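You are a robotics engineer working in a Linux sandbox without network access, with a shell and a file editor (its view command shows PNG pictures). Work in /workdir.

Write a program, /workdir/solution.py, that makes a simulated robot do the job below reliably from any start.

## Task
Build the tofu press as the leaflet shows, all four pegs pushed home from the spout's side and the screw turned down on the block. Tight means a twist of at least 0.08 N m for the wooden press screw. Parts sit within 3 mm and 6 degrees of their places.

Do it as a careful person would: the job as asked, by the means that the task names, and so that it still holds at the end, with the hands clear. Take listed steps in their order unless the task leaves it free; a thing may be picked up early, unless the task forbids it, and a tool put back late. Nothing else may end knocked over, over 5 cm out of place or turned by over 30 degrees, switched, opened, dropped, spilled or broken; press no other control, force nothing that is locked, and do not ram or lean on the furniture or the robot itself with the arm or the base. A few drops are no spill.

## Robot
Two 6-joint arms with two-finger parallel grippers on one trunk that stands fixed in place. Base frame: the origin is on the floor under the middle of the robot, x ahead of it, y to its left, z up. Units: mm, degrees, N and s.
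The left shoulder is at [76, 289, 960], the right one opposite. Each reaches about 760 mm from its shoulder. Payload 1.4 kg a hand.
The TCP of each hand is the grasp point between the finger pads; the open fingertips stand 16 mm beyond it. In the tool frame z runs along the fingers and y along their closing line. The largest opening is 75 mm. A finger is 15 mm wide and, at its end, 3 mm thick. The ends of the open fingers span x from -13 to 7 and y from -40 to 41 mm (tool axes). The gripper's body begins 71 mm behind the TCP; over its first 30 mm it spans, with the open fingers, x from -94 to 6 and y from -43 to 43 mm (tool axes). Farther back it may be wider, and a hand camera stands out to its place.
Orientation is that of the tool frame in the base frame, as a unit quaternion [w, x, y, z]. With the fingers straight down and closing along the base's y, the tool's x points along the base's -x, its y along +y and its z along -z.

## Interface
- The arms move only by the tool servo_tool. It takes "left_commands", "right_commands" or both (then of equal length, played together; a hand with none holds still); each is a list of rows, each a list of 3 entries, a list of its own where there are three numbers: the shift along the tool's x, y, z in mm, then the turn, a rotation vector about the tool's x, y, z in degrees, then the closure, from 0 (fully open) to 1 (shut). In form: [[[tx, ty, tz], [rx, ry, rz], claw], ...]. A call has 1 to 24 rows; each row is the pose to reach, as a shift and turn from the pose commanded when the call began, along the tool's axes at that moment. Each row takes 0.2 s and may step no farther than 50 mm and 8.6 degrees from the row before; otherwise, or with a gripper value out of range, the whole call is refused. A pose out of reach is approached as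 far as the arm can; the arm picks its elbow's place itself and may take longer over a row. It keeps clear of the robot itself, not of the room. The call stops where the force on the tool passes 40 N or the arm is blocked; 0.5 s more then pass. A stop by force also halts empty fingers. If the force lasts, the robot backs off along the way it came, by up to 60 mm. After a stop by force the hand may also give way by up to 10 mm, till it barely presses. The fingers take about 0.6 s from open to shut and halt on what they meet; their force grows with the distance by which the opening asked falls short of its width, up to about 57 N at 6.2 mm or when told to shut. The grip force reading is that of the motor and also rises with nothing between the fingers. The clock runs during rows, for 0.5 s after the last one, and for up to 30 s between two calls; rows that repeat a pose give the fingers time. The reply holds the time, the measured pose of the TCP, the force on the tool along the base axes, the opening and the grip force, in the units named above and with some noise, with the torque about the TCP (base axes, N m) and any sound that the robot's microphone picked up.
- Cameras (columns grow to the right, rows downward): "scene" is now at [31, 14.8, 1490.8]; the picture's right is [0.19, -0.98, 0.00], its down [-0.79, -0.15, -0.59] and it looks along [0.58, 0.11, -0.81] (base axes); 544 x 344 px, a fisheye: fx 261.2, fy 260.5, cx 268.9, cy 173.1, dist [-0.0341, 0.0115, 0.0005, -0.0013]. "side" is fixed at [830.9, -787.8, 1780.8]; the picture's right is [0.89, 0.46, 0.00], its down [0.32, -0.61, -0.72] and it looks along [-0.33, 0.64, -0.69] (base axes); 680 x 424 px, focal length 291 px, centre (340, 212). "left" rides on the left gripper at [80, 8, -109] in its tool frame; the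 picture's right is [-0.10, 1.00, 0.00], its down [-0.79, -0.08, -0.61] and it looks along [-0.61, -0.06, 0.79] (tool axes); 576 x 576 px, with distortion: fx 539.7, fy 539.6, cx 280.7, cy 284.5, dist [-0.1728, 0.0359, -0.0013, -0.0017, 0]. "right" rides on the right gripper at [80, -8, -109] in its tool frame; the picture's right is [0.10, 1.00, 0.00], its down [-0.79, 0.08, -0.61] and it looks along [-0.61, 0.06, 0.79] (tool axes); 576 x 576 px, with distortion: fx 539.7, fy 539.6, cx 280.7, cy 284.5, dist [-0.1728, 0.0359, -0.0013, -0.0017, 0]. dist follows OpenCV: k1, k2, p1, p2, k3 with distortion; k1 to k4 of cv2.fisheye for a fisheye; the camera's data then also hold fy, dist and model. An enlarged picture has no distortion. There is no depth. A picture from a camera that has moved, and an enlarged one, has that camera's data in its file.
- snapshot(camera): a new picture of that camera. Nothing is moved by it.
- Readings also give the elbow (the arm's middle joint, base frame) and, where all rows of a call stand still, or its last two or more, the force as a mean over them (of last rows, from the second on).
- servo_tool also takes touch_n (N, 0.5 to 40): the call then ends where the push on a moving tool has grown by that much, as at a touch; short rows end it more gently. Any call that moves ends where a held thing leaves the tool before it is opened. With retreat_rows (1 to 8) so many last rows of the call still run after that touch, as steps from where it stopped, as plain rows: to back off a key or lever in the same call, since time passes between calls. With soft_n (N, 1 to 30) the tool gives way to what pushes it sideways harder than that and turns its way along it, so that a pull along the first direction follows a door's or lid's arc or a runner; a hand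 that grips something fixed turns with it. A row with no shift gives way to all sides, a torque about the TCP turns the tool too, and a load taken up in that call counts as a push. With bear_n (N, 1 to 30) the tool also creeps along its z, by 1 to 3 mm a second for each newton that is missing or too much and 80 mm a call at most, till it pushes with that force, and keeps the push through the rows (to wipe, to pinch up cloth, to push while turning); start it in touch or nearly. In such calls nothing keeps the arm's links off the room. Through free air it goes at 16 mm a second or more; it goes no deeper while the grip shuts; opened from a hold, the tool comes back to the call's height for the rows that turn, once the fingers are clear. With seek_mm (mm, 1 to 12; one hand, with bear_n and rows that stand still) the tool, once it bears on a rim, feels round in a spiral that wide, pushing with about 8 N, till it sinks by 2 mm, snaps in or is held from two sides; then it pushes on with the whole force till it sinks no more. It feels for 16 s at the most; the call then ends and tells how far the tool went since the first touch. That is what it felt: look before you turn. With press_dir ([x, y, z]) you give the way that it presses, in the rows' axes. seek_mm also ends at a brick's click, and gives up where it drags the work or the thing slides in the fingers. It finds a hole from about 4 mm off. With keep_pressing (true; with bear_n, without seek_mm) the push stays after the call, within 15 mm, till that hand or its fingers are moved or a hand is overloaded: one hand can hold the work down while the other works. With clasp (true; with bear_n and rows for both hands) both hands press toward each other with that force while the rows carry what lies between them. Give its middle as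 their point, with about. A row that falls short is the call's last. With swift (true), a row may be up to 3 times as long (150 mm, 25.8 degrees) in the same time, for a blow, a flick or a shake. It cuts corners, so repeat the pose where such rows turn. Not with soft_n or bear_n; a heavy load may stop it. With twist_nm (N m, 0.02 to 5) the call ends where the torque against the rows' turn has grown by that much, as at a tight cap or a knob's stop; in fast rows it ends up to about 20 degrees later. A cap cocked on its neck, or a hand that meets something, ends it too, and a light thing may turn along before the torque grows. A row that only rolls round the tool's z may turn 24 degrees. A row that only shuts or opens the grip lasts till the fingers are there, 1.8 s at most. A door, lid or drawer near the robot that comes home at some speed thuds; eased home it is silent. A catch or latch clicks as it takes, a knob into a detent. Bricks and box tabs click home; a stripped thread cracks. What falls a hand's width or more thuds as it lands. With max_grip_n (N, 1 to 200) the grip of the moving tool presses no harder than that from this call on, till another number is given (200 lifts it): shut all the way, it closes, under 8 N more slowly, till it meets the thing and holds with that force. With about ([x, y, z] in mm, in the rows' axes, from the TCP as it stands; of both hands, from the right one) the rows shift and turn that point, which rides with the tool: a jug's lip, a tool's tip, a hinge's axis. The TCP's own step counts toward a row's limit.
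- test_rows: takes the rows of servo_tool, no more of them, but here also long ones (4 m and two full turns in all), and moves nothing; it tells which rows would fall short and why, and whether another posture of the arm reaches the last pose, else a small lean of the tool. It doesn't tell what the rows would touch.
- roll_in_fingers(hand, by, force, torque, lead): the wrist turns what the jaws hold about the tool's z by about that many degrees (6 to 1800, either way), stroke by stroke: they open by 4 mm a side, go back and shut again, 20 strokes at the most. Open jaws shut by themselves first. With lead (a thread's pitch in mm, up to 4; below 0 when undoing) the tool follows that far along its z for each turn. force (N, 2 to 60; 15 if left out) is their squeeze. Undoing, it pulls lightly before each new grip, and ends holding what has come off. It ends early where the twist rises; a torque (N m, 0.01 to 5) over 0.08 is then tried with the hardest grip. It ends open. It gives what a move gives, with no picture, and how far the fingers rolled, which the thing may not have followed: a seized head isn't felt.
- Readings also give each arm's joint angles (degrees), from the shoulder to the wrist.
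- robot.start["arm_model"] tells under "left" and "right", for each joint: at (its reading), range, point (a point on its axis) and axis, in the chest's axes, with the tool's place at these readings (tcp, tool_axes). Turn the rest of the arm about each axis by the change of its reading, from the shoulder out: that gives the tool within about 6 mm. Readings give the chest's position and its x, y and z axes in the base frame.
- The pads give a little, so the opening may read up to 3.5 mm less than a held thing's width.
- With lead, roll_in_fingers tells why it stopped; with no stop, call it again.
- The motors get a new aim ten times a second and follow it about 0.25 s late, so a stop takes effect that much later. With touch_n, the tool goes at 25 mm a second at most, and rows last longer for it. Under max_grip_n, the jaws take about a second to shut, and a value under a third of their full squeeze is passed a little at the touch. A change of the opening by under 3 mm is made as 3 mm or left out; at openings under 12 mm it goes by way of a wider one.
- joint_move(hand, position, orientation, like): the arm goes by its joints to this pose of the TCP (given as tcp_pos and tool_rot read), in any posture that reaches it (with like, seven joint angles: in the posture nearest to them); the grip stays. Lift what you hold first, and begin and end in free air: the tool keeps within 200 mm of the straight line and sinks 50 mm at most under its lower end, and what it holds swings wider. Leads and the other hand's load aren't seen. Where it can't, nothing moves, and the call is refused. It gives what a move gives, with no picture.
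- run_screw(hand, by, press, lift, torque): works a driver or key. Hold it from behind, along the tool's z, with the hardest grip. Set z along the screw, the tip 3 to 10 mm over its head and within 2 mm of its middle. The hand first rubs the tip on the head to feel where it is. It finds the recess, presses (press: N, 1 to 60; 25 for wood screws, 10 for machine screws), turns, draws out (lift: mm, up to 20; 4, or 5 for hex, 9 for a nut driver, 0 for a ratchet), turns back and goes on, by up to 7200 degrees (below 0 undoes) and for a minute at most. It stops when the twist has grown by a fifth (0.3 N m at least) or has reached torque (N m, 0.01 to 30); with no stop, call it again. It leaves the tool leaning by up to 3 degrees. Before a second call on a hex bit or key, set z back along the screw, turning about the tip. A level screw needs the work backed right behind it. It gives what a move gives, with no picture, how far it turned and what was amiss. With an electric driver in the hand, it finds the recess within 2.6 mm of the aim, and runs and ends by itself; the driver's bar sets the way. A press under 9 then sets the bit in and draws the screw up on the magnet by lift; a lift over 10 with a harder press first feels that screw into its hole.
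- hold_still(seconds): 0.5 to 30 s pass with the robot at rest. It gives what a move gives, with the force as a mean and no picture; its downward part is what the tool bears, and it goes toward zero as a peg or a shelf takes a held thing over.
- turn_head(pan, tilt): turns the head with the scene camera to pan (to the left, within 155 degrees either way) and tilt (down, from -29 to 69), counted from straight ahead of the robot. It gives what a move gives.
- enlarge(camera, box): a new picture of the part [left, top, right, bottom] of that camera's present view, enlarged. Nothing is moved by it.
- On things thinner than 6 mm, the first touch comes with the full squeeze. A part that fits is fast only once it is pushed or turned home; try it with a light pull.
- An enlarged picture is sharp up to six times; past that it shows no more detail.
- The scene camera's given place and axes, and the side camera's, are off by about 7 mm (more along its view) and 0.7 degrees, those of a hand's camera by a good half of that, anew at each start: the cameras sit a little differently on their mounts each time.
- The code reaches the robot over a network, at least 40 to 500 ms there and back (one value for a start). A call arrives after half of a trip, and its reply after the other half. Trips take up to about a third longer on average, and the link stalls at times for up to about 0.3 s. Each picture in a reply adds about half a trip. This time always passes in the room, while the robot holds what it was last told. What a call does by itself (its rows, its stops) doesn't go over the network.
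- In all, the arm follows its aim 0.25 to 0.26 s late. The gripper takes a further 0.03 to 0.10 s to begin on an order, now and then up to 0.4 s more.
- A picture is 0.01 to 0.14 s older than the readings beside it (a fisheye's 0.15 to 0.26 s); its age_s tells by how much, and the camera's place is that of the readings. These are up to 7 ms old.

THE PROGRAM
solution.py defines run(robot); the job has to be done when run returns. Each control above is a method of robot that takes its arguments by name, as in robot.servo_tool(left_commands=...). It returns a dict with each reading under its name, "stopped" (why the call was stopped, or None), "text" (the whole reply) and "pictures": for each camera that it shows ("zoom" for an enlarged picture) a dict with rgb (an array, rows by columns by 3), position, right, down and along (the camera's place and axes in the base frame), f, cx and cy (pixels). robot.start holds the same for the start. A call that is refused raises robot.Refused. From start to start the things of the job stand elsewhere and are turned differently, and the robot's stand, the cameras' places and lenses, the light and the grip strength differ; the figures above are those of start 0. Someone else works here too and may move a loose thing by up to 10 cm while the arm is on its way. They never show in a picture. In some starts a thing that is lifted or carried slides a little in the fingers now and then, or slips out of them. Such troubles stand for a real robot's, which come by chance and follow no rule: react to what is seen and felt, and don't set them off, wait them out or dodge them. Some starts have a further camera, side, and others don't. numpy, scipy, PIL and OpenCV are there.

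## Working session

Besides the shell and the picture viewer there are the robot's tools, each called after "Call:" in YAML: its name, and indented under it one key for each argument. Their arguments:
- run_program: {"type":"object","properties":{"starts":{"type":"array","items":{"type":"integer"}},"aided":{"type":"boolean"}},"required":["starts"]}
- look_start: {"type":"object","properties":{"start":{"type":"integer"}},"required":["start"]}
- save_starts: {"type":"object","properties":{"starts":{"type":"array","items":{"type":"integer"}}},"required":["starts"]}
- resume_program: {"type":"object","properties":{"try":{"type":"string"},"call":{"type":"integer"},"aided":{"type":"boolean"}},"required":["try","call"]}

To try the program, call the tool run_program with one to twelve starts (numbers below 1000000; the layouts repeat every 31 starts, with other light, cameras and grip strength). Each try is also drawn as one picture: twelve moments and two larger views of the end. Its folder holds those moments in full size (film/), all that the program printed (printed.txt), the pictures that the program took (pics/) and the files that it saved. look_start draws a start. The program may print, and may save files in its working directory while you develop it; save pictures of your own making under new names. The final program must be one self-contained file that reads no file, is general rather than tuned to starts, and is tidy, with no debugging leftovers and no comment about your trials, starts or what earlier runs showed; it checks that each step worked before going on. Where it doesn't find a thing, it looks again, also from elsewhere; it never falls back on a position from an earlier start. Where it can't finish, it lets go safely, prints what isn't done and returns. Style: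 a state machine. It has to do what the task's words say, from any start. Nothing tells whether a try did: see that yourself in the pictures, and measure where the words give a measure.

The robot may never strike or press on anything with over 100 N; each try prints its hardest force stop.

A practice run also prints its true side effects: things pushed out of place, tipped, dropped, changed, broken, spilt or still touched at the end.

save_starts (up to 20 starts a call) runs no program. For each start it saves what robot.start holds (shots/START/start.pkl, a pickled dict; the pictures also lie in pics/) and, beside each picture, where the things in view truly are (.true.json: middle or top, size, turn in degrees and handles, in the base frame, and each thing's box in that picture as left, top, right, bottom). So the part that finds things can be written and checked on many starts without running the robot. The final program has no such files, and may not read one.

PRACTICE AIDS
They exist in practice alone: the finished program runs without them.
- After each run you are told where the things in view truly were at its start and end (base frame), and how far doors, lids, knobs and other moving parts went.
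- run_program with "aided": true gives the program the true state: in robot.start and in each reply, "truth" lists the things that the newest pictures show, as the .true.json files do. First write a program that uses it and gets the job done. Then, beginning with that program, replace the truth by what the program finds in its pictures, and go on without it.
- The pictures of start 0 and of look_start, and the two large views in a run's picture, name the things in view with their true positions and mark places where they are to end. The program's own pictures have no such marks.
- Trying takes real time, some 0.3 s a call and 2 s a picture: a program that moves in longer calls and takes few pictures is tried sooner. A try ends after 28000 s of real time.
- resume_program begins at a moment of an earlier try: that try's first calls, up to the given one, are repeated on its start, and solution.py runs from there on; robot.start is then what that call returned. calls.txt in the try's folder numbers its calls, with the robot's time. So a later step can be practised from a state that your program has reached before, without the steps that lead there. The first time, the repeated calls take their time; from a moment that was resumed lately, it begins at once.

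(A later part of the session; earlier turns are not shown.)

```bash
cd /workdir; cat src/40* src/50*
```

```text
# ---------------------------------------------------------------- the arms

def about(axis, degrees):
    """Rotation matrices about one of the axes, for any array of angles."""
    angle = np.radians(degrees)
    R = np.zeros(np.shape(angle) + (3, 3))
    a, b = (axis + 1) % 3, (axis + 2) % 3
    R[..., axis, axis] = 1
    R[..., a, a] = R[..., b, b] = np.cos(angle)
    R[..., b, a], R[..., a, b] = np.sin(angle), -np.sin(angle)
    return R


def frames(p, R):
    T = np.zeros(np.broadcast_shapes(np.shape(p)[:-1], np.shape(R)[:-2]) + (4, 4))
    T[..., :3, :3], T[..., :3, 3], T[..., 3, 3] = R, p, 1
    return T


class Linkage:
    """Kinematics of one arm, from its first joint; all methods but the Jacobian take arrays of postures or poses."""
    LIMITS = np.array([[-148, 173], [-88, 118], [13.76, 175], [-88, 88], [2, 178], [-118, 118]])
    LINKS, SHOULDER, KINK, TCP = vec(264, 252.24, 74), 20.0, 13.76, vec(44, 0, 166.3)

    def __init__(self, side):
        self.side = side

    def points(self, q):
        """Shoulder, elbow, and both wrist joints."""
        slopes = np.radians(np.cumsum(q[..., 1:4], -1) - vec(0, self.KINK, 0))
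        out, up = (np.cumsum(np.insert(self.LINKS * f(slopes), 0, 0, -1), -1) for f in (np.sin, np.cos))
        out, bearing = out + self.SHOULDER, np.radians(self.side * q[..., :1])
        return np.stack([out * np.cos(bearing), out * np.sin(bearing), up], -1)

    def forward(self, q):
        R = (about(2, self.side * q[..., 0]) @ about(1, q[..., 1:4].sum(-1))
             @ about(0, self.side * (q[..., 4] - 90)) @ about(2, self.side * q[..., 5]))
        return frames(self.points(q)[..., 3, :] + R @ self.TCP, R)

    def solve(self, T):
        """Joint angles for tool poses, and the room (degrees, or mm of reach) that they leave."""
        wrist = T[..., :3, 3] - T[..., :3, :3] @ self.TCP
        bearing = np.degrees(np.arctan2(wrist[..., 1], wrist[..., 0]))
        R = about(2, -bearing) @ T[..., :3, :3]
        roll = -np.degrees(np.arcsin(np.clip(R[..., 1, 2], -1, 1)))
        pitch = (np.degrees(np.arctan2(R[..., 0, 2], R[..., 2, 2])) + 30) % 360 - 30
        R = about(0, -roll) @ about(1, -pitch) @ R
        spin = np.degrees(np.arctan2(R[..., 1, 0], R[..., 0, 0]))
        upper, fore, last = self.LINKS
        out = np.hypot(wrist[..., 0], wrist[..., 1]) - self.SHOULDER - last * np.sin(np.radians(pitch))
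        up = wrist[..., 2] - last * np.cos(np.radians(pitch))
        span = np.hypot(out, up)
        bend = np.arccos(np.clip((span ** 2 - upper ** 2 - fore ** 2) / (2 * upper * fore), -1, 1))
        lift = np.degrees(np.arctan2(out, up) - np.arctan2(fore * np.sin(bend), upper + fore * np.cos(bend)))
        elbow = np.degrees(bend) + self.KINK
        q = np.stack([self.side * bearing, lift, elbow, pitch - lift - elbow, 90 + self.side * roll, self.side * spin], -1)
        return q, np.minimum(upper + fore - span, self.room(q) + 99 * (span > upper + fore))

    def room(self, q):
        return np.minimum(q - self.LIMITS[:, 0], self.LIMITS[:, 1] - q).min(-1)

    def jacobian(self, q, origin):
        """Motion (mm, radians) about an origin for a degree of each joint."""
        plane = about(2, self.side * q[0])
        roll = plane @ about(1, q[1:4].sum())[:, 0]
        axes = np.radians([self.side * EZ, plane[:, 1], plane[:, 1], plane[:, 1], self.side * roll,
                           self.side * self.forward(q)[:3, 2]])
        pivots = np.vstack([0 * EZ, self.points(q)[[0, 1, 2, 3, 3]]])
        return np.vstack([np.cross(axes, origin - pivots).T, axes.T])


class Joints(Node):
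    """The tool's frame on an arm; its six uncertain numbers are what the joints' readings are off by."""

    def __init__(self, belief, linkage, stand):
        super().__init__(belief, "joints", np.eye(4), stand)
        self.linkage, self.q, self.offset = linkage, np.zeros(6), np.zeros(6)

    def twist(self, origin):
        stand = self.parent.world()
        return np.kron(np.eye(2), stand[:3, :3]) @ self.linkage.jacobian(self.q + self.offset, carry(inverse(stand), origin))

    def nudge(self, step):
        self.state = self.offset + step

    @property
    def state(self):
        return self.offset

    @state.setter
    def state(self, offset):
        self.offset, self.pose = offset, self.linkage.forward(self.q + offset)


class Trouble(Exception):
    """Something did not go as planned; the state machine takes stock and goes on from there."""


class Arm:
    """An arm with its hand and camera. Poses are true ones; postures are in terms of the readings."""
    FRICTION = vec(0.38, 0.75, 0.55, 0.38, 0.4, 0.36)
    STIFFNESS = vec(1.4, 1.4, 1.4, 0.175, 0.175, 0.175)
    OFFSETS = vec(0.15, 0.7, 0.35, 2.5, 1.4, 2.5)
    WOBBLE, PLAY = vec(0.7, 0.4, 0.6, 0.08, 0.08, 0.08), 0.11
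    OPEN, TRUNK = 75.0, vec(155, 420, 930)
    BULK = np.array([(85, 0, -115, 35), (-90, 0, -85, 20), (-44, 0, -166, 40)] + [(x, s * 55, -70, 15) for x in (-90, 0) for s in BOTH])

    def __init__(self, world, name, side):
        start, belief = world.robot.start, world.belief
        self.world, self.name, self.side = world, name, side
        self.linkage, self.root = Linkage(side), vec(*start["chest position"]) + vec(60, -300 * side, 0)
        self.stand = Node(belief, "stand", frame(self.root, turn((0, -0.6, 0))))
        self.joints = Joints(belief, self.linkage, self.stand)
        self.hand = Node(belief, name, np.eye(4), self.joints)
        self.mount = inverse(self._tool(start)) @ camera_pose(start["pictures"][name])
        self.eye = Node(belief, name, self.mount.copy(), self.hand)
        self.fingers = [Fixture(shape, self.hand) for shape in FINGERS]
        self.limbs = [Fixture(shape, self.stand) for shape in (LIMB, LIMB, WRIST)]
        self.covers = self.fingers + [Fixture(PALM, self.hand), Fixture(CUFF, self.hand)] + self.limbs
        self.stand.loosen([9, 4, 3, 0.35, 0.4, 0.45])
        self.joints.loosen(self.OFFSETS)
        self.hand.loosen(self.WOBBLE)
        self.eye.loosen([4, 2.5, 4.5, 0.3, 0.3, 0.3])
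        self.bias, self.friction = np.zeros(6), self.FRICTION.copy()
        self.claw, self.held, self.load, self.span = 0.0, None, 0.0, 0.0
        self.read(start)
        self.aim = self.q
        self.parking = self.linkage.solve(frame(vec(170, -230 * side, 50), np.diag([-1.0, 1, -1])))[0]

    def _tool(self, reply):
        w, x, y, z = reply[self.name + "_tool_rot"]
        return frame(reply[self.name + "_tcp_pos"], Rotation.from_quat([x, y, z, w]).as_matrix())

    @property
    def q(self):
        return self.joints.q

    @property
    def pose(self):
        return self.hand.world()

    @property
    def parked(self):
        return np.abs(self.q - self.parking).max() < 8

    def read(self, reply):
        self.width = reply[self.name + "_gripper_width"]
        for finger, side in zip(self.fingers, BOTH):
            finger.pose = frame((0, side * self.width / 2, 0))
        self.note(self._tool(reply))

    def note(self, tool):
        """Take in a reading of the tool's pose; a move lets the hand stray anew, mostly by the first joint's play."""
        q = self.linkage.solve(shifted(tool, -self.root))[0]
        step, self.joints.q = np.abs(q - self.q), q
        self.joints.nudge(0)
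        T = self.joints.pose
        swing = np.append(np.radians(np.cross(EZ, T[:3, 3])) @ T[:3, :3], T[2, :3])
        self.hand.fade(np.exp(-0.5 * min(step.max(), 1) - step.max() / 8), np.c_[np.diag(self.WOBBLE), self.PLAY * swing])
        self.joints.loosen(0.015 * np.sqrt(step))
        points = self.linkage.points(self.q)
        for limb, a, b in zip(self.limbs, points, points[1:3]):
            along = unit(b - a)
            across = unit(np.cross(EZ, points[2]))
            limb.pose = frame(a, np.c_[np.cross(across, along), across, along])
        self.limbs[2].pose = inverse(self.stand.pose) @ self.wrist(self.pose)

    def wrist(self, T):
        """Frames of the link that carries the wrist's motors, for tool poses."""
        centre = T[..., :3, 3] - T[..., :3, :3] @ Linkage.TCP
        across = unit(np.cross(EZ, centre - self.stand.pose[:3, 3]))
        axis = unit(np.cross(across, T[..., :3, 2]))
        return frames(centre, np.stack([axis, across, np.cross(axis, across)], -1))

    def solve(self, T):
        """Postures for true tool poses, and the room that they leave."""
        q, room = self.linkage.solve(inverse(self.stand.pose) @ T @ inverse(self.hand.pose))
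        q = q - self.joints.offset
        return q, np.minimum(np.minimum(room, self.linkage.room(q)), self.off_trunk(q))

    def off_trunk(self, q):
        """How far the hand and its camera keep from the robot's trunk."""
        T = self.linkage.forward(q)
        centres = self.BULK[:, :3] @ np.swapaxes(T[..., :3, :3], -1, -2) + T[..., None, :3, 3] + self.root
        excess = np.maximum(np.abs(centres) - self.TRUNK, 0)
        return (np.linalg.norm(excess, axis=-1) - self.BULK[:, 3]).min(-1)

    def forward(self, q):
        return self.stand.pose @ self.linkage.forward(q + self.joints.offset) @ self.hand.pose

    def give(self, q, force, point):
        """By how much the soft joints yield when a point of the tool exerts a force."""
        rows = self.linkage.jacobian(q, carry(self.linkage.forward(q), point))[:3]
        return np.degrees(force @ rows) / 1000 / self.STIFFNESS

    def spaced(self, start, path, shift, rot):
        """The path with points put in, so that no step is longer than this."""
        out = []
        for q in path:
            poses = self.linkage.forward(np.linspace(start, q, 9))
            moved = np.linalg.norm(np.diff(poses[:, :3, 3], axis=0), axis=1).max()
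            spun = np.linalg.norm(turn_of(poses[1:, :3, :3] @ poses[:-1, :3, :3].transpose(0, 2, 1)), axis=1).max()
            count = int(max(8 * moved / shift, 8 * spun / rot, np.abs(q - start).max() / (1.5 * rot)) + 1)
            out += list(np.linspace(start, q, count + 1)[1:])
            start = q
        return out

    def send(self, aims, **options):
        """Play joint aims, with the claw as it is set."""
        aims = self.spaced(self.aim, aims, 46, 8)
        while aims:
            chunk, aims = aims[:24], aims[24:]
            poses = inverse(self.linkage.forward(self.aim)) @ self.linkage.forward(np.array(chunk))
            rows = [[T[:3, 3].tolist(), turn_of(T).tolist(), self.claw] for T in poses]
            reply = self.world.servo(**{self.name + "_commands": rows}, **options)
            if reply["stopped"] or "out of reach" in reply["text"]:
                self.anchor(reply)
                raise Trouble(f"the {self.name} arm was stopped: {reply['stopped'] or 'out of reach'}")
            self.aim = chunk[-1]

    def anchor(self, reply):
        """After a move that was cut short, aim at where the arm is, so that the aim is known again."""
        self.aim = self.q
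        self.read(self.world.robot.joint_move(hand=self.name, position=list(reply[self.name + "_tcp_pos"]),
                                              orientation=list(reply[self.name + "_tool_rot"]),
                                              like=list(reply[self.name + "_joint angles"])))

    def follow(self, path, push=None, free=True, **options):
        """Run through postures, aiming ahead by the joints' friction and by what bears the load.

        A push is a force and the point of the tool that is to exert it; it builds up over the first rows.
        After a move through free air, what the joints missed by is learnt.
        """
        if not len(path):
            return
        aims, way, last = [], np.zeros(6), self.q
        for k, q in enumerate(path):
            moving = np.abs(q - last) > 0.04
            way, last = np.where(moving, np.sign(q - last), way), np.where(moving, q, last)
            aim = q + self.bias
            if self.held:
                aim = aim + self.give(q, self.load * EZ, carry(self.held.pose, self.held.kind.centre))
            lead = self.friction * way
            if push:
                extra = self.give(q, *push) * min((k + 1) / 2, 1)
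                aim, lead = aim + extra, np.where(np.abs(extra) > 0.5, self.friction * np.sign(extra), lead)
            aims.append(aim + lead)
        aims.append(aims[-1] if push else aim)
        self.send(np.clip(aims, self.linkage.LIMITS[:, 0] + vec(1, 1, 5, 1, 1, 1), self.linkage.LIMITS[:, 1] - 1), **options)
        if free:
            missed = np.clip(path[-1] - self.q, -0.8, 0.8)
            self.bias = np.clip(self.bias + 0.35 * missed, -2.5, 2.5)
            self.friction = np.clip(self.friction + 0.08 * missed * way, 0.6 * self.FRICTION, 1.5 * self.FRICTION)

    def glide(self, poses, pace=8.0, **how):
        """Move the tool along straight lines through poses, by about so many mm a row."""
        stations, last = [], self.pose
        for T in poses:
            shift, rot = gap(last, T)
            count = int(max(length(shift), 1.5 * length(rot)) / pace + 1)
            stations += [between(last, T, (k + 1) / count) for k in range(count)]
            last = T
        path, room = self.solve(np.array(stations))
        if how.get("free", True) and room[len(room) // 2:].min() < -3:
            raise Trouble(f"the {self.name} arm does not reach")
        self.follow(path, **how)

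    def settle(self, T, within, tries=4, points=None):
        """Correct until the tool, or some points that ride with it, are this near to a pose."""
        points = vec(0, 0, 10)[None] if points is None else points
        for k in range(tries + 1):
            if (np.abs(carry(T, points) - carry(self.pose, points)) < within).all():
                return True
            if k < tries:
                self.glide([T], 4)
        return False

    def jaws(self, opening, force=200):
        """Set the fingers' opening; at zero they shut on what is between them."""
        self.claw = float(np.clip(1 - opening / self.OPEN, 0, 1))
        self.send([self.aim], max_grip_n=force)

    def ease(self):
        """Stop pushing: aim at where the arm is."""
        self.send([self.q + self.bias] * 2)


# ---------------------------------------------------------------- finding things on the table

class Survey:
    """The head's pictures, joined into a plan view of the table, in which parts are searched by colour and outline."""
    NEAR, FAR, HALF = 170, 790, 760
    HUES = {"pale": (53, 90), "honey": (52, 68), "brown": (30, 51), "red": (2, 32)}

    def __init__(self, world, tiles):
        self.world, self.earlier = world, {part: [part.world()] for part in world.known()}
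        at, down = np.array(tiles[0]["position"], float), np.c_[-EY, -EX, -EZ]
        f = at[2] - world.table.pose[2, 3]
        view = dict(f=f, cx=self.HALF - at[1], cy=self.FAR - at[0])
        size = (2 * self.HALF, self.FAR - self.NEAR)
        total, weights = 0, 0
        for tile in tiles:
            warp = self._lens(view) @ down.T @ camera_pose(tile)[:3, :3] @ np.linalg.inv(self._lens(tile))
            rows, columns = (np.minimum(np.arange(n), np.arange(n)[::-1]) / n for n in tile["rgb"].shape[:2])
            weight = (np.minimum.outer(rows, columns) * tile["f"] / 500).astype(np.float32) ** 4
            weight = cv2.warpPerspective(weight, warp, size)[..., None]
            total, weights = total + weight * cv2.warpPerspective(tile["rgb"], warp, size), weights + weight
        eye = world.plan_eye
        eye.pose = inverse(camera_pose(tiles[0])) @ frame(at, down)
        self.picture = Picture(dict(view, rgb=total / (weights + 1e-12)), eye)
        self._colours()

    @staticmethod
    def _lens(data):
        return np.array([[data["f"], 0, data["cx"] - 0.5], [0, data["f"], data["cy"] - 0.5], [0, 0, 1]])

    def _colours(self):
        """Maps of how well each spot has each of the kit's tints, judged against the bare table."""
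        small = cv2.resize(self.picture.rgb, None, fx=1 / 3, fy=1 / 3, interpolation=cv2.INTER_AREA) + 4
        hue = np.log(small[..., :2] / small[..., 1:])
        middle = (slice(40, -50), slice(60, -60))
        grey = (np.abs(hue[middle]).max(2) < 0.15) & (small[middle][..., 1] > np.median(small[middle][..., 1]))
        hue -= np.median(hue[middle][grey], 0)
        light = small[..., 1] / np.median(small[middle][grey][:, 1])
        self.bare = cv2.erode(np.uint8((np.linalg.norm(hue, axis=2) < 0.045) & (light > 0.6) & (light < 1.15)), np.ones((3, 3)))
        _, labels, stats, _ = cv2.connectedComponentsWithStats(self.bare)
        patches = np.isin(labels, 1 + np.flatnonzero(stats[1:, 4] > 0.15 * stats[1:, 4].max()))
        self.top = cv2.fillConvexPoly(np.zeros_like(self.bare), cv2.convexHull(cv2.findNonZero(np.uint8(patches))), 1)
        angle, strength = np.degrees(np.arctan2(hue[..., 1], hue[..., 0])), np.linalg.norm(hue, axis=2)
        wood = np.clip((strength - 0.1) / 0.08, 0, 1) * (0.35 + 0.65 * self.top)
        self.tints = {name: wood * np.clip(1 + np.minimum(angle - lo, hi - angle) / 5, 0, 1)
                      for name, (lo, hi) in self.HUES.items()}
        self.tints["red"] = np.maximum(self.tints["red"], (light < 0.4) * (angle < 45) * (hue[..., 0] > 0.08) * self.top)
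        self.tints["green"] = np.clip((hue[..., 1] - hue[..., 0] - 0.04) / 0.05, 0, 1) * (hue[..., 0] < 0.02)

    def ground(self, cells, height=0.0):
        """Points at a height over the table that cells (column, row) of the shrunk maps show."""
        picture, eye = self.picture, self.picture.eye.world()
        rays = np.c_[(3 * cells + 1 - picture.centre) / picture.f, np.ones(len(cells))] @ eye[:3, :3].T
        return eye[:3, 3] + rays * (self.world.table.pose[2, 3] + height - eye[2, 3]) / rays[:, 2:]

    def front(self):
        """Slope and offset of the table's front edge, as x against y."""
        columns = np.flatnonzero(self.top.any(0))
        columns = columns[len(columns) // 4:-len(columns) // 4]
        edge = self.ground(np.c_[columns, len(self.top) - self.top[::-1, columns].argmax(0)])
        return np.polyfit(edge[:, 1], edge[:, 0], 1)

    def outline(self):
        """The corners of the table's top, as far as it is in view."""
        return self.ground(cv2.convexHull(cv2.findNonZero(self.top))[:, 0])[:, :2].astype(np.float32)

    def _area(self, body):
        mask = np.zeros(self.top.shape, np.uint8)
        for lo, hi in body.shape.hull:
            corners = carry(body.world(), np.array(list(itertools.product(*zip(lo - 1.5, hi + 1.5)))))
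            cells = np.round((self.picture.project(corners)[0] - 1) / 3).astype(np.int32)
            cv2.fillConvexPoly(mask, cv2.convexHull(cells), 1)
        return mask

    def _unexplained(self, part):
        """The map of a part's tint, faded where known things account for it."""
        tint = self.tints[part.shape.tint]
        for body in self.world.known() + [self.world.leaflet]:
            if body.shape.tint != "green" and part not in body.chain():
                tint = tint * (1 - self._area(body) * {"paper": 1, "honey": 0.8}.get(body.shape.tint, 0.6))
        return tint.astype(np.float32)

    def _spots(self, part, tint):
        """Where a part's middle may be: on a grid, near its tint and over the table."""
        _, width, size = np.sort(part.shape.hi - part.shape.lo) / 3
        near, around = (cv2.blur(tint * self.top, (int(span),) * 2) for span in (min(width, 60), size))
        cells = np.argwhere((near > 0.22) & (around * size > 0.2 * width))[:, ::-1]
        cells = cells[(cells % (1 if width < 10 else 2) == 0).all(1)]
        return cells[cells[:, 0] > self.top.shape[1] / 2] if part.name == "right tray" else (
            cells[cells[:, 0] < self.top.shape[1] / 2] if part.name == "left tray" else cells)

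    def _matches(self, part, tint, R, spots):
        """How well the part, resting in this attitude, fits the picture at each of some spots near each other."""
        T = part.kind.resting(R, spots.mean(0))
        rows = part.shape.outline(carry(inverse(T), self.picture.eye.world()[:3, 3]))
        rows = rows[::len(rows) // 150 + 1]
        outward = rows[:, 6:9] + rows[:, 9:12]
        seen = ~part.shape.hides(carry(inverse(T), self.picture.eye.world()[:3, 3]), rows[:, :3] + 0.25 * outward)
        rows, outward = rows[seen], outward[seen]
        pixel, depth = self.picture.project(carry(T, rows[:, :3]))
        along, out = (self.picture.project(carry(T, rows[:, :3] + 0.1 * v))[0] - pixel for v in (rows[:, 3:6], outward))
        normal = unit(np.c_[-along[:, 1], along[:, 0]])
        normal *= np.sign((normal * out).sum(1, keepdims=True))
        layer = np.round(np.arctan2(normal[:, 1], normal[:, 0]) * 8 / np.pi).astype(int) % 8
        slides = self.picture.project(spots)[0] - self.picture.project(spots.mean(0))[0]
        cells = np.float32((pixel + slides[:, None] * (depth.max() / depth)[:, None] + 0.5) / 3)
        maps, score = self.picture.oriented(), 0
        for image, step, weight, plane in ((maps, 0, 1.2, layer), (tint, -1, 0.7, 0), (tint, 1.6, -0.35 * rows[:, 12], 0)):
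            x, y = np.moveaxis((cells + np.float32(step * normal)).astype(np.int32), -1, 0)
            flat = (plane * tint.shape[0] + np.clip(y, 0, tint.shape[0] - 1)) * tint.shape[1] + np.clip(x, 0, tint.shape[1] - 1)
            score = score + (image.ravel()[flat] * weight).mean(1)
        return score

    def _guesses(self, part, tint, attitudes, count, propped):
        cells, found = self._spots(part, tint), []
        patch = (cells // (70, 110)) @ (1, 100)
        for group in (cells[patch == key] for key in np.unique(patch)):
            for R in attitudes:
                spots = self.ground(group, np.ptp(part.shape.corners @ R[2]) / 2 + 5 + 6 * propped)
                spots[:, 2] = self.world.level(spots, part) + 6 * propped
                scores = self._matches(part, tint, R, spots)
                found += [(scores[k], R, spots[k]) for k in np.argsort(-scores)[:6]]
        found.sort(key=lambda entry: -entry[0])
        guesses = []
        for _, R, spot in found[:300]:
            T = part.kind.resting(R, spot)
            if all(part.kind.apart(T, other) > 14 for other in guesses) and self.world.overlap(part, T) < 5 + 20 * propped:
                guesses.append(T)
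                if len(guesses) == count:
                    break
        return guesses

    def worth(self, part, others):
        """How well the picture bears out a part where it is believed to be, from 0 to 1."""
        marks = Marks(self.picture, [part], others)
        if len(marks.point) < 8:
            return 0.0
        offsets, likely = self.picture.edges_near(marks, 4)
        edges = (likely * np.exp(-0.5 * (offsets / 1.3) ** 2)).max(1)
        inside = (marks.pixel - 3 * marks.normal - 1) / 3
        tint = sample(self.tints[part.shape.tint].astype(np.float32), inside[:, :1], inside[:, 1:])[:, 0]
        return float((edges * (0.15 + 0.85 * tint)).sum() / (len(edges) + 4))

    def _settle(self, part, guess, others, rough, propped=False):
        """Fit a part to the picture from a guess; one that is propped up may be anywhere along the line of sight."""
        if propped:
            part.put(guess, np.zeros(6), self.world.table)
            part.shake([3, 3, 3, 7, 7, 7])
            part.loosen(14 * np.append(unit(self.picture.eye.world()[:3, 3] - part.middle), 0 * EZ)[:, None])
        else:
            self.world.lay(part, guess, 4, 5)
        fit = Fit(self.world.belief, self.picture, [part], others)
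        if rough:
            fit.search([part], 2.0)
        fit.refine([5, 3.5] * rough + [2.2, 1.5, 1.5])
        fit.keep()

    def polish(self, tray):
        """A tray's rim has several edges side by side: try it a little to each side and keep the best fit."""
        belief, others, tried = self.world.belief, [body for body in self.world.known() if body is not tray], []
        before = belief.save()
        for x, y in itertools.product((0, -3.5, 3.5, -7, 7), repeat=2):
            self._settle(tray, shifted(tray.world(), (x, y, 0)), others, False)
            tried.append((self.worth(tray, others), belief.save()))
            belief.restore(before)
        belief.restore(max(tried, key=lambda entry: entry[0])[1])

    def _tried(self, part, attitudes, count, propped=False):
        """Some likely poses, each with its worth and with how much of the part's tint it covers.

        Bare table counts against a tray; being near the place where it was last seen counts for any part.
        """
        belief, others, tried = self.world.belief, self.world.known(), []
        before, tint, earlier = belief.save(), self._unexplained(part), self.earlier.get(part, [])
        guesses = self._guesses(part, tint, attitudes, count, propped) + earlier
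        tint -= 2.5 * self.bare * (part in self.world.trays)
        for guess in guesses:
            self._settle(part, guess, others, True, propped)
            worth = self.worth(part, others) - 0.07 * propped + 0.06 * any(part.kind.apart(part.world(), T) < 18 for T in earlier)
            worth *= self.world.overlap(part, part.world()) < 4 + 8 * propped
            tried.append((worth, max((self._area(part) * tint).sum(), 1), part.world(), propped))
            belief.restore(before)
        return tried

    def find(self, part, fallen):
        """Look for a part as it usually lies, in any steady attitude, and propped up if it may have fallen."""
        kind = part.kind
        usual = [R for R in kind.attitudes if R[2] @ kind.attitudes[0][2] > 0.9]
        tried = self._tried(part, usual, 4)
        if max([0] + [entry[0] for entry in tried]) < 0.66 and len(usual) < len(kind.attitudes):
            tried += self._tried(part, kind.attitudes, 10)
        if fallen and max([0] + [entry[0] for entry in tried]) < 0.72:
            tried += self._tried(part, kind.leanings, 14, True)
        worth, _, pose, propped = max(tried, key=lambda entry: entry[0] * entry[1] ** 0.4, default=(0, 0, None, False))
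        if worth > (0.15 if part in self.world.trays else 0.36):
            self._settle(part, pose, self.world.known(), False, propped)
            part.known = True
```

```bash
cd /workdir; cat src/55*
```

```text
# ---------------------------------------------------------------- the robot's picture of the room

class Part(Node):
    """One thing of the kit. It rests on the table, rides in a hand or sits in the press, as its parent tells."""

    def __init__(self, belief, kind, table):
        super().__init__(belief, kind.name, np.eye(4), table, kind.shape)
        self.kind, self.known, self.step, self.twin = kind, False, None, np.eye(4)
        self.grudges, self.origin = 0.0, None

    @property
    def middle(self):
        return carry(self.world(), self.kind.centre)

    @property
    def carried(self):
        return self.parent.name in ("left", "right")

    @property
    def least(self):
        """The score from which a picture bears the part out; dark and glossy wood shows its edges poorly."""
        return {"red": 0.26, "green": 0.36}.get(self.shape.tint, 0.4)

    @property
    def slack(self):
        """How far the part may have strayed without anything having been felt."""
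        if self.carried:
            return [4, 0.1, 4, 0.5, 7, 0.5]
        tilt = 0.1 if self.name == "base" else 3
        return [2.0] * 6 if self.step else [4, 4, tilt / 6, tilt, tilt, 1.5 + tilt]

    def shake(self, doubt):
        """Add doubt, with turns about the part's middle, or about the pinch that holds it."""
        self.loosen(doubt, np.zeros(3) if self.carried else carry(self.pose, self.kind.centre))


class World:
    COUNTS = {"long board": 2, "end board": 2, "upright": 2, "peg": 4}
    SEEN, SURE = 0.36, 0.52

    def __init__(self, robot):
        self.robot, self.belief = robot, Belief()
        self.table = Node(self.belief, "table", frame((0, 0, 740)))
        self.table.loosen([0, 0, 12, 0, 0, 0])
        self.head = Node(self.belief, "head", np.eye(4))
        self.plan_eye = Node(self.belief, "plan", np.eye(4), self.head)
        self.parts = [Part(self.belief, kind, self.table) for kind in KINDS for _ in range(self.COUNTS.get(kind.name, 1))]
        self.trays, self.base = self.parts[:2], self.parts[2]
        self.leaflet = Fixture(leaflet_room(0), self.table, frame((Survey.FAR, 0, 0)))
        self.arms = [Arm(self, "left", -1), Arm(self, "right", 1)]
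        self.edge, self.top, self.changed = vec(0, 0), None, False
        self.sizes = {name: data["rgb"].shape[1::-1] for name, data in robot.start["pictures"].items()}
        self.lens = {key: robot.start["pictures"]["scene"][key] for key in ("f", "cx", "cy", "dist")}
        self.rng = np.random.default_rng(0)

    def servo(self, **arguments):
        reply = self.robot.servo_tool(**arguments)
        for arm in self.arms:
            arm.read(reply)
        return reply

    def known(self):
        return [part for part in self.parts if part.known]

    def lying(self):
        """The parts that lie about loose."""
        return [part for part in self.parts[3:] if part.known and part.parent is self.table]

    def obstacles(self, part=None):
        return [body for body in self.known() if body is not part and not body.carried] + [self.leaflet]

    def holder(self, step):
        """The part that sits in a step's place, if any."""
        return next((part for part in self.parts if part.step is step), None)

    def seat(self, step, base=None):
        """Where a step's part belongs, given where the parts that take it truly sit."""
        place, hosts = step.place, [(self.holder(other), other, point) for other, point in step.hosts]
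        if hosts and all(part for part, _, _ in hosts):
            ideal = np.array([point for _, _, point in hosts])
            real = np.array([carry(part.pose @ inverse(part.twin) @ inverse(other.place), point) for part, other, point in hosts])
            yaw = (heading(real[-1] - real[0]) - heading(ideal[-1] - ideal[0]) + 180) % 360 - 180
            place = shifted(turned(place, yaw * EZ), (real - ideal).mean(0) * (1 - np.abs(step.way)))
        return (self.base.world() if base is None else base) @ place

    def left(self, part):
        """How far a part that has entered its place is from home."""
        return -(inverse(self.seat(part.step)) @ part.world())[:3, 3] @ part.step.way

    def astray(self, part):
        """Whether a fitted part is clearly off its place; a peg or the screw may still be on its way in."""
        off, way = inverse(self.seat(part.step)) @ part.world() @ inverse(part.twin), part.step.way
        shifts = carry(off, part.kind.probes) - part.kind.probes
        proud = np.abs(shifts @ way).max() * (part.name not in ("peg", "screw"))
        return max(proud, length(shifts.mean(0) * (1 - np.abs(way)))) > 4.2 or way @ off[:3, :3] @ way < np.cos(np.radians(8))

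    def headroom(self):
        """How far the screw's tip is over the block."""
        return (self.holder(STEPS[-1]).pose - self.holder(BLOCK_STEP).pose)[2, 3] - BLOCK.hi[2]

    def loose(self, part, known):
        """Take it that a part is neither held nor fitted."""
        part.put(part.world(), np.ones(6), self.table)
        part.known, part.step = known, None

    def level(self, spots, part=None):
        """Height of what a thing would rest on at some spots: the table, a tray or the base's plate."""
        heights = np.full(len(spots), self.table.pose[2, 3])
        for body, half, top in [(tray, tray.shape.hi[:2], 7) for tray in self.trays] + [(self.base, (85, 155), 26 + FEET)]:
            if body.known and body is not part and part not in self.parts[:3]:
                heights += top * (np.abs(carry(inverse(body.world()), spots)[:, :2]) < half).all(1)
        return heights

    def lay(self, part, pose, shift, rot):
        """Take it that a part rests about here, on whatever lies under its middle. Off its rail, a peg's tip sinks."""
        spot = carry(pose, part.kind.centre)
        corners = self.level(carry(pose, part.shape.corners), part)
        spot[2] = self.level(spot[None], part)[0]
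        up = np.abs(pose[2, :3]).argmax()
        R = turn(np.degrees(np.cross(pose[:3, up] * np.sign(pose[2, up]), EZ))) @ pose[:3, :3]
        loose = 1 if np.ptp(corners) < 1 and part.name not in ("peg", "screw") else 8 if np.ptp(corners) < 1 else 25
        pose = part.kind.resting(R, spot)
        if part.name == "peg" and up:
            shank = carry(inverse(self.trays[0].world()) @ pose, np.outer((30, 40, 50, 60), EX))[:, :2]
            if not ((shank > RAIL[0, :2] - 5) & (shank < RAIL[1, :2] + 5)).all(1).any():
                pose = turned(pose, PEG_DROOP * np.cross(EZ, pose[:3, 0]), carry(pose, 20 * EX))
        part.put(pose, [shift, shift, 0.1 * loose, 0.12 * loose, 0.12 * loose, rot], self.table,
                 carry(inverse(self.table.pose) @ pose, part.kind.centre))

    def spacing(self, part, pose, bodies):
        """How far a part in this pose would be from the nearest of some bodies."""
        return self.clearance(carry(pose, part.kind.balls[:, :3])[None], part.kind.balls[:, 3], bodies)[0]

    def overlap(self, part, pose):
        """How deep a part in this pose would reach into the other parts."""
        bodies = [body for body in self.known() if part not in body.chain() and body not in self.trays]
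        return -self.spacing(part, pose, bodies) * (part not in self.trays)

    def clearance(self, centres, radii, bodies, enough=20.0):
        """For each of some sets of balls, its distance from the nearest of the bodies."""
        points = centres.reshape(-1, 3)
        radii = np.broadcast_to(radii, centres.shape[:2]).ravel()
        best = np.full(len(points), enough)
        lo, hi = points.min(0) - radii.max() - enough, points.max(0) + radii.max() + enough
        for body in bodies:
            T = body.world()
            corners = carry(T, body.shape.corners)
            if (corners.min(0) < hi).all() and (corners.max(0) > lo).all():
                local = carry(inverse(T), points)
                near = np.flatnonzero(np.maximum(body.shape.lo - local, local - body.shape.hi).max(1) < radii + enough)
                best[near] = np.minimum(best[near], body.shape.distance(local[near]) - radii[near])
        return best.reshape(len(centres), -1).min(1)

    def study(self, tiles):
        """Check the known parts against the head's pictures, and search them for the others."""
        survey = Survey(self, tiles)
        for last in (False, True):
            for part in [self.base] + self.trays + self.parts[3:]:
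                if part.known and part.parent is self.table:
                    worth = survey.worth(part, [body for body in self.known() if body is not part])
                    part.known = worth > {"green": 0.35, "red": 0.5}.get(part.shape.tint, 0.65)
                if not part.known:
                    survey.find(part, last and self.top is not None and part not in self.parts[:3])
                if part is self.trays[1] and self.top is None:
                    rear = np.mean([tray.pose[0, 3] for tray in self.trays]) + 178
                    self.leaflet = Fixture(leaflet_room(rear - self.base.pose[0, 3]), self.table, frame(self.base.pose[:3, 3]))
        for tray in self.trays:
            survey.polish(tray)
        fit = Fit(self.belief, survey.picture, self.known())
        fit.refine([2.5, 1.5])
        fit.keep()
        self.edge, self.top, self.changed = survey.front(), survey.outline(), False

    def aim_head(self):
        self.robot.turn_head(pan=0, tilt=52)
        self.head.put(camera_pose(self.robot.snapshot(camera="scene")["pictures"]["scene"]), [7, 7, 9, 0.7, 0.7, 0.7])

    def head_picture(self, point, half):
        """A part of the head's view about a point, reaching so many of its pixels to each side."""
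        local, lens = carry(inverse(self.head.pose), point), self.lens
        angle = np.arctan2(length(local[:2]), local[2])
        pixel = vec(lens["cx"], lens["cy"]) + lens["f"] * angle * (1 + lens["dist"][0] * angle ** 2) * unit(local[:2])
        x, y = np.clip(pixel, half, vec(*self.sizes["scene"]) - half).astype(int).tolist()
        return self.robot.enlarge(camera="scene", box=[x - half, y - half, x + half, y + half])["pictures"]["zoom"]

    def survey(self):
        self.study([self.head_picture(vec(440, y, self.table.pose[2, 3]), 74) for y in (-480, -160, 160, 480)])

    def picture(self, arm, focus):
        if arm is None:
            return Picture(self.head_picture(focus, 45), self.head)
        data = self.robot.enlarge(camera=arm.name, box=[0, 0, *self.sizes[arm.name]])["pictures"]["zoom"]
        arm.note(camera_pose(data) @ inverse(arm.mount))
        return Picture(data, arm.eye)

    def _fitted(self, picture, bodies, covers, watch, tries):
        """The best of some fits of the belief to a picture; the belief is left in that fit's state.

        If watched parts or the base still fit poorly after the usual tries, two more allow for their having strayed.
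        """
        singles = [part for part in self.known() if part in bodies and (part in watch or part.carried)]
        before, best, suspects = self.belief.save(), (-1, None, None), []
        for attempt in range(tries + 2):
            self.belief.restore(before)
            wide = attempt >= tries
            for part in suspects * wide:
                part.shake(part.slack)
            fit = Fit(self.belief, picture, bodies, covers)
            if 1 < attempt != tries:
                fit.jump(self.rng)
            if attempt != 1:
                for group in [[body for body in bodies if body not in singles]] + [[part] for part in singles]:
                    fit.search(group)
            fit.refine([12, 8, 5, 3.5, 2.2, 1.5] if attempt > 1 or fit.spread > 25 else [6, 4, 2.5, 1.5])
            if fit.merit(singles) - 0.06 * wide > best[0]:
                best = fit.merit(singles) - 0.06 * wide, fit, self.belief.save()
                suspects = [part for part, score in fit.scores().items() if score < self.SURE and part in [*watch, self.base]]
            if not suspects and (best[0] > 0.58 or attempt >= tries - 1):
                break
        self.belief.restore(best[2])
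        return best[1]

    def look(self, arm=None, focus=None, watch=(), fingers=False, tries=3):
        """Take a picture with a hand or the head and learn from it. Watched parts may have shifted a little.

        Returns, for each body that should show, how well the picture bears it out.
        """
        picture = self.picture(arm, focus)
        covers = [cover for other in self.arms for cover in other.covers if other is not arm or cover in arm.covers[:3]]
        if fingers:
            fit = self._fitted(picture, arm.fingers, [], [], tries)
            if fit.total() > 0.4:
                fit.keep()
        bodies, before = self.known(), self.belief.save()
        fit = self._fitted(picture, bodies, covers, watch, tries)
        scores = fit.scores()
        doubtful = [body for body in scores if scores[body] < body.least]
        self.changed |= any(arm and body in self.parts[2:] and body.parent is self.table and fit.count[body] > 40
                            and scores[body] < 0.6 * body.least for body in doubtful)
        if doubtful:
            self.belief.restore(before)
            fit = self._fitted(picture, [body for body in bodies if body not in doubtful], covers + doubtful, watch, 2)
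        if fit.total() > 0.42:
            fit.keep()
            return scores
        self.belief.restore(before)
        return dict.fromkeys(scores, 0.0)

    def inspect(self):
        """Look at the press with the head. The latest parts count as loose again if they are not in their places."""
        fitted = [part for part in map(self.holder, STEPS) if part]
        latest = [part for part in fitted if part.kind is fitted[-1].kind]
        pegs = [part for part in fitted if part.name == "peg"]
        for part in fitted:
            part.shake([1.5 if part in pegs else 0.4, 0.4, 0.1 if part.name in ("block", "screw") else 0.6, 0.4, 0.4, 0.4])
        views = [self.look(None, carry(self.base.world(), vec(0, y, 90)), watch=latest + pegs) for y in (-70, 70)]
        for part in latest:
            score = max((view[part] for view in views if part in view), default=self.SURE)
            if score < 0.7 * self.SEEN or score > self.SEEN and self.astray(part):
                self.loose(part, score > self.SEEN)

    def suppose(self, part, step, least):
        """Try whether a part that is missing has found a step's place by itself."""
        screw = part.name == "screw"
        for yaw, left in itertools.product(range(0, 180, 30), (0, -8)) if screw else [(0, short) for short in step.shorts]:
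            part.put(turned(self.seat(step) @ step.pose(left), yaw * EZ), 1 + 2 * np.append(np.abs(step.way), 4 * screw * EZ), self.base)
            part.known, part.step, part.twin = True, step, np.eye(4)
            score = self.look(None, part.middle, watch=[part]).get(part, 0)
            if score > least and not self.astray(part):
                return
            self.loose(part, score > self.SURE)
            if part.known:
                return
```

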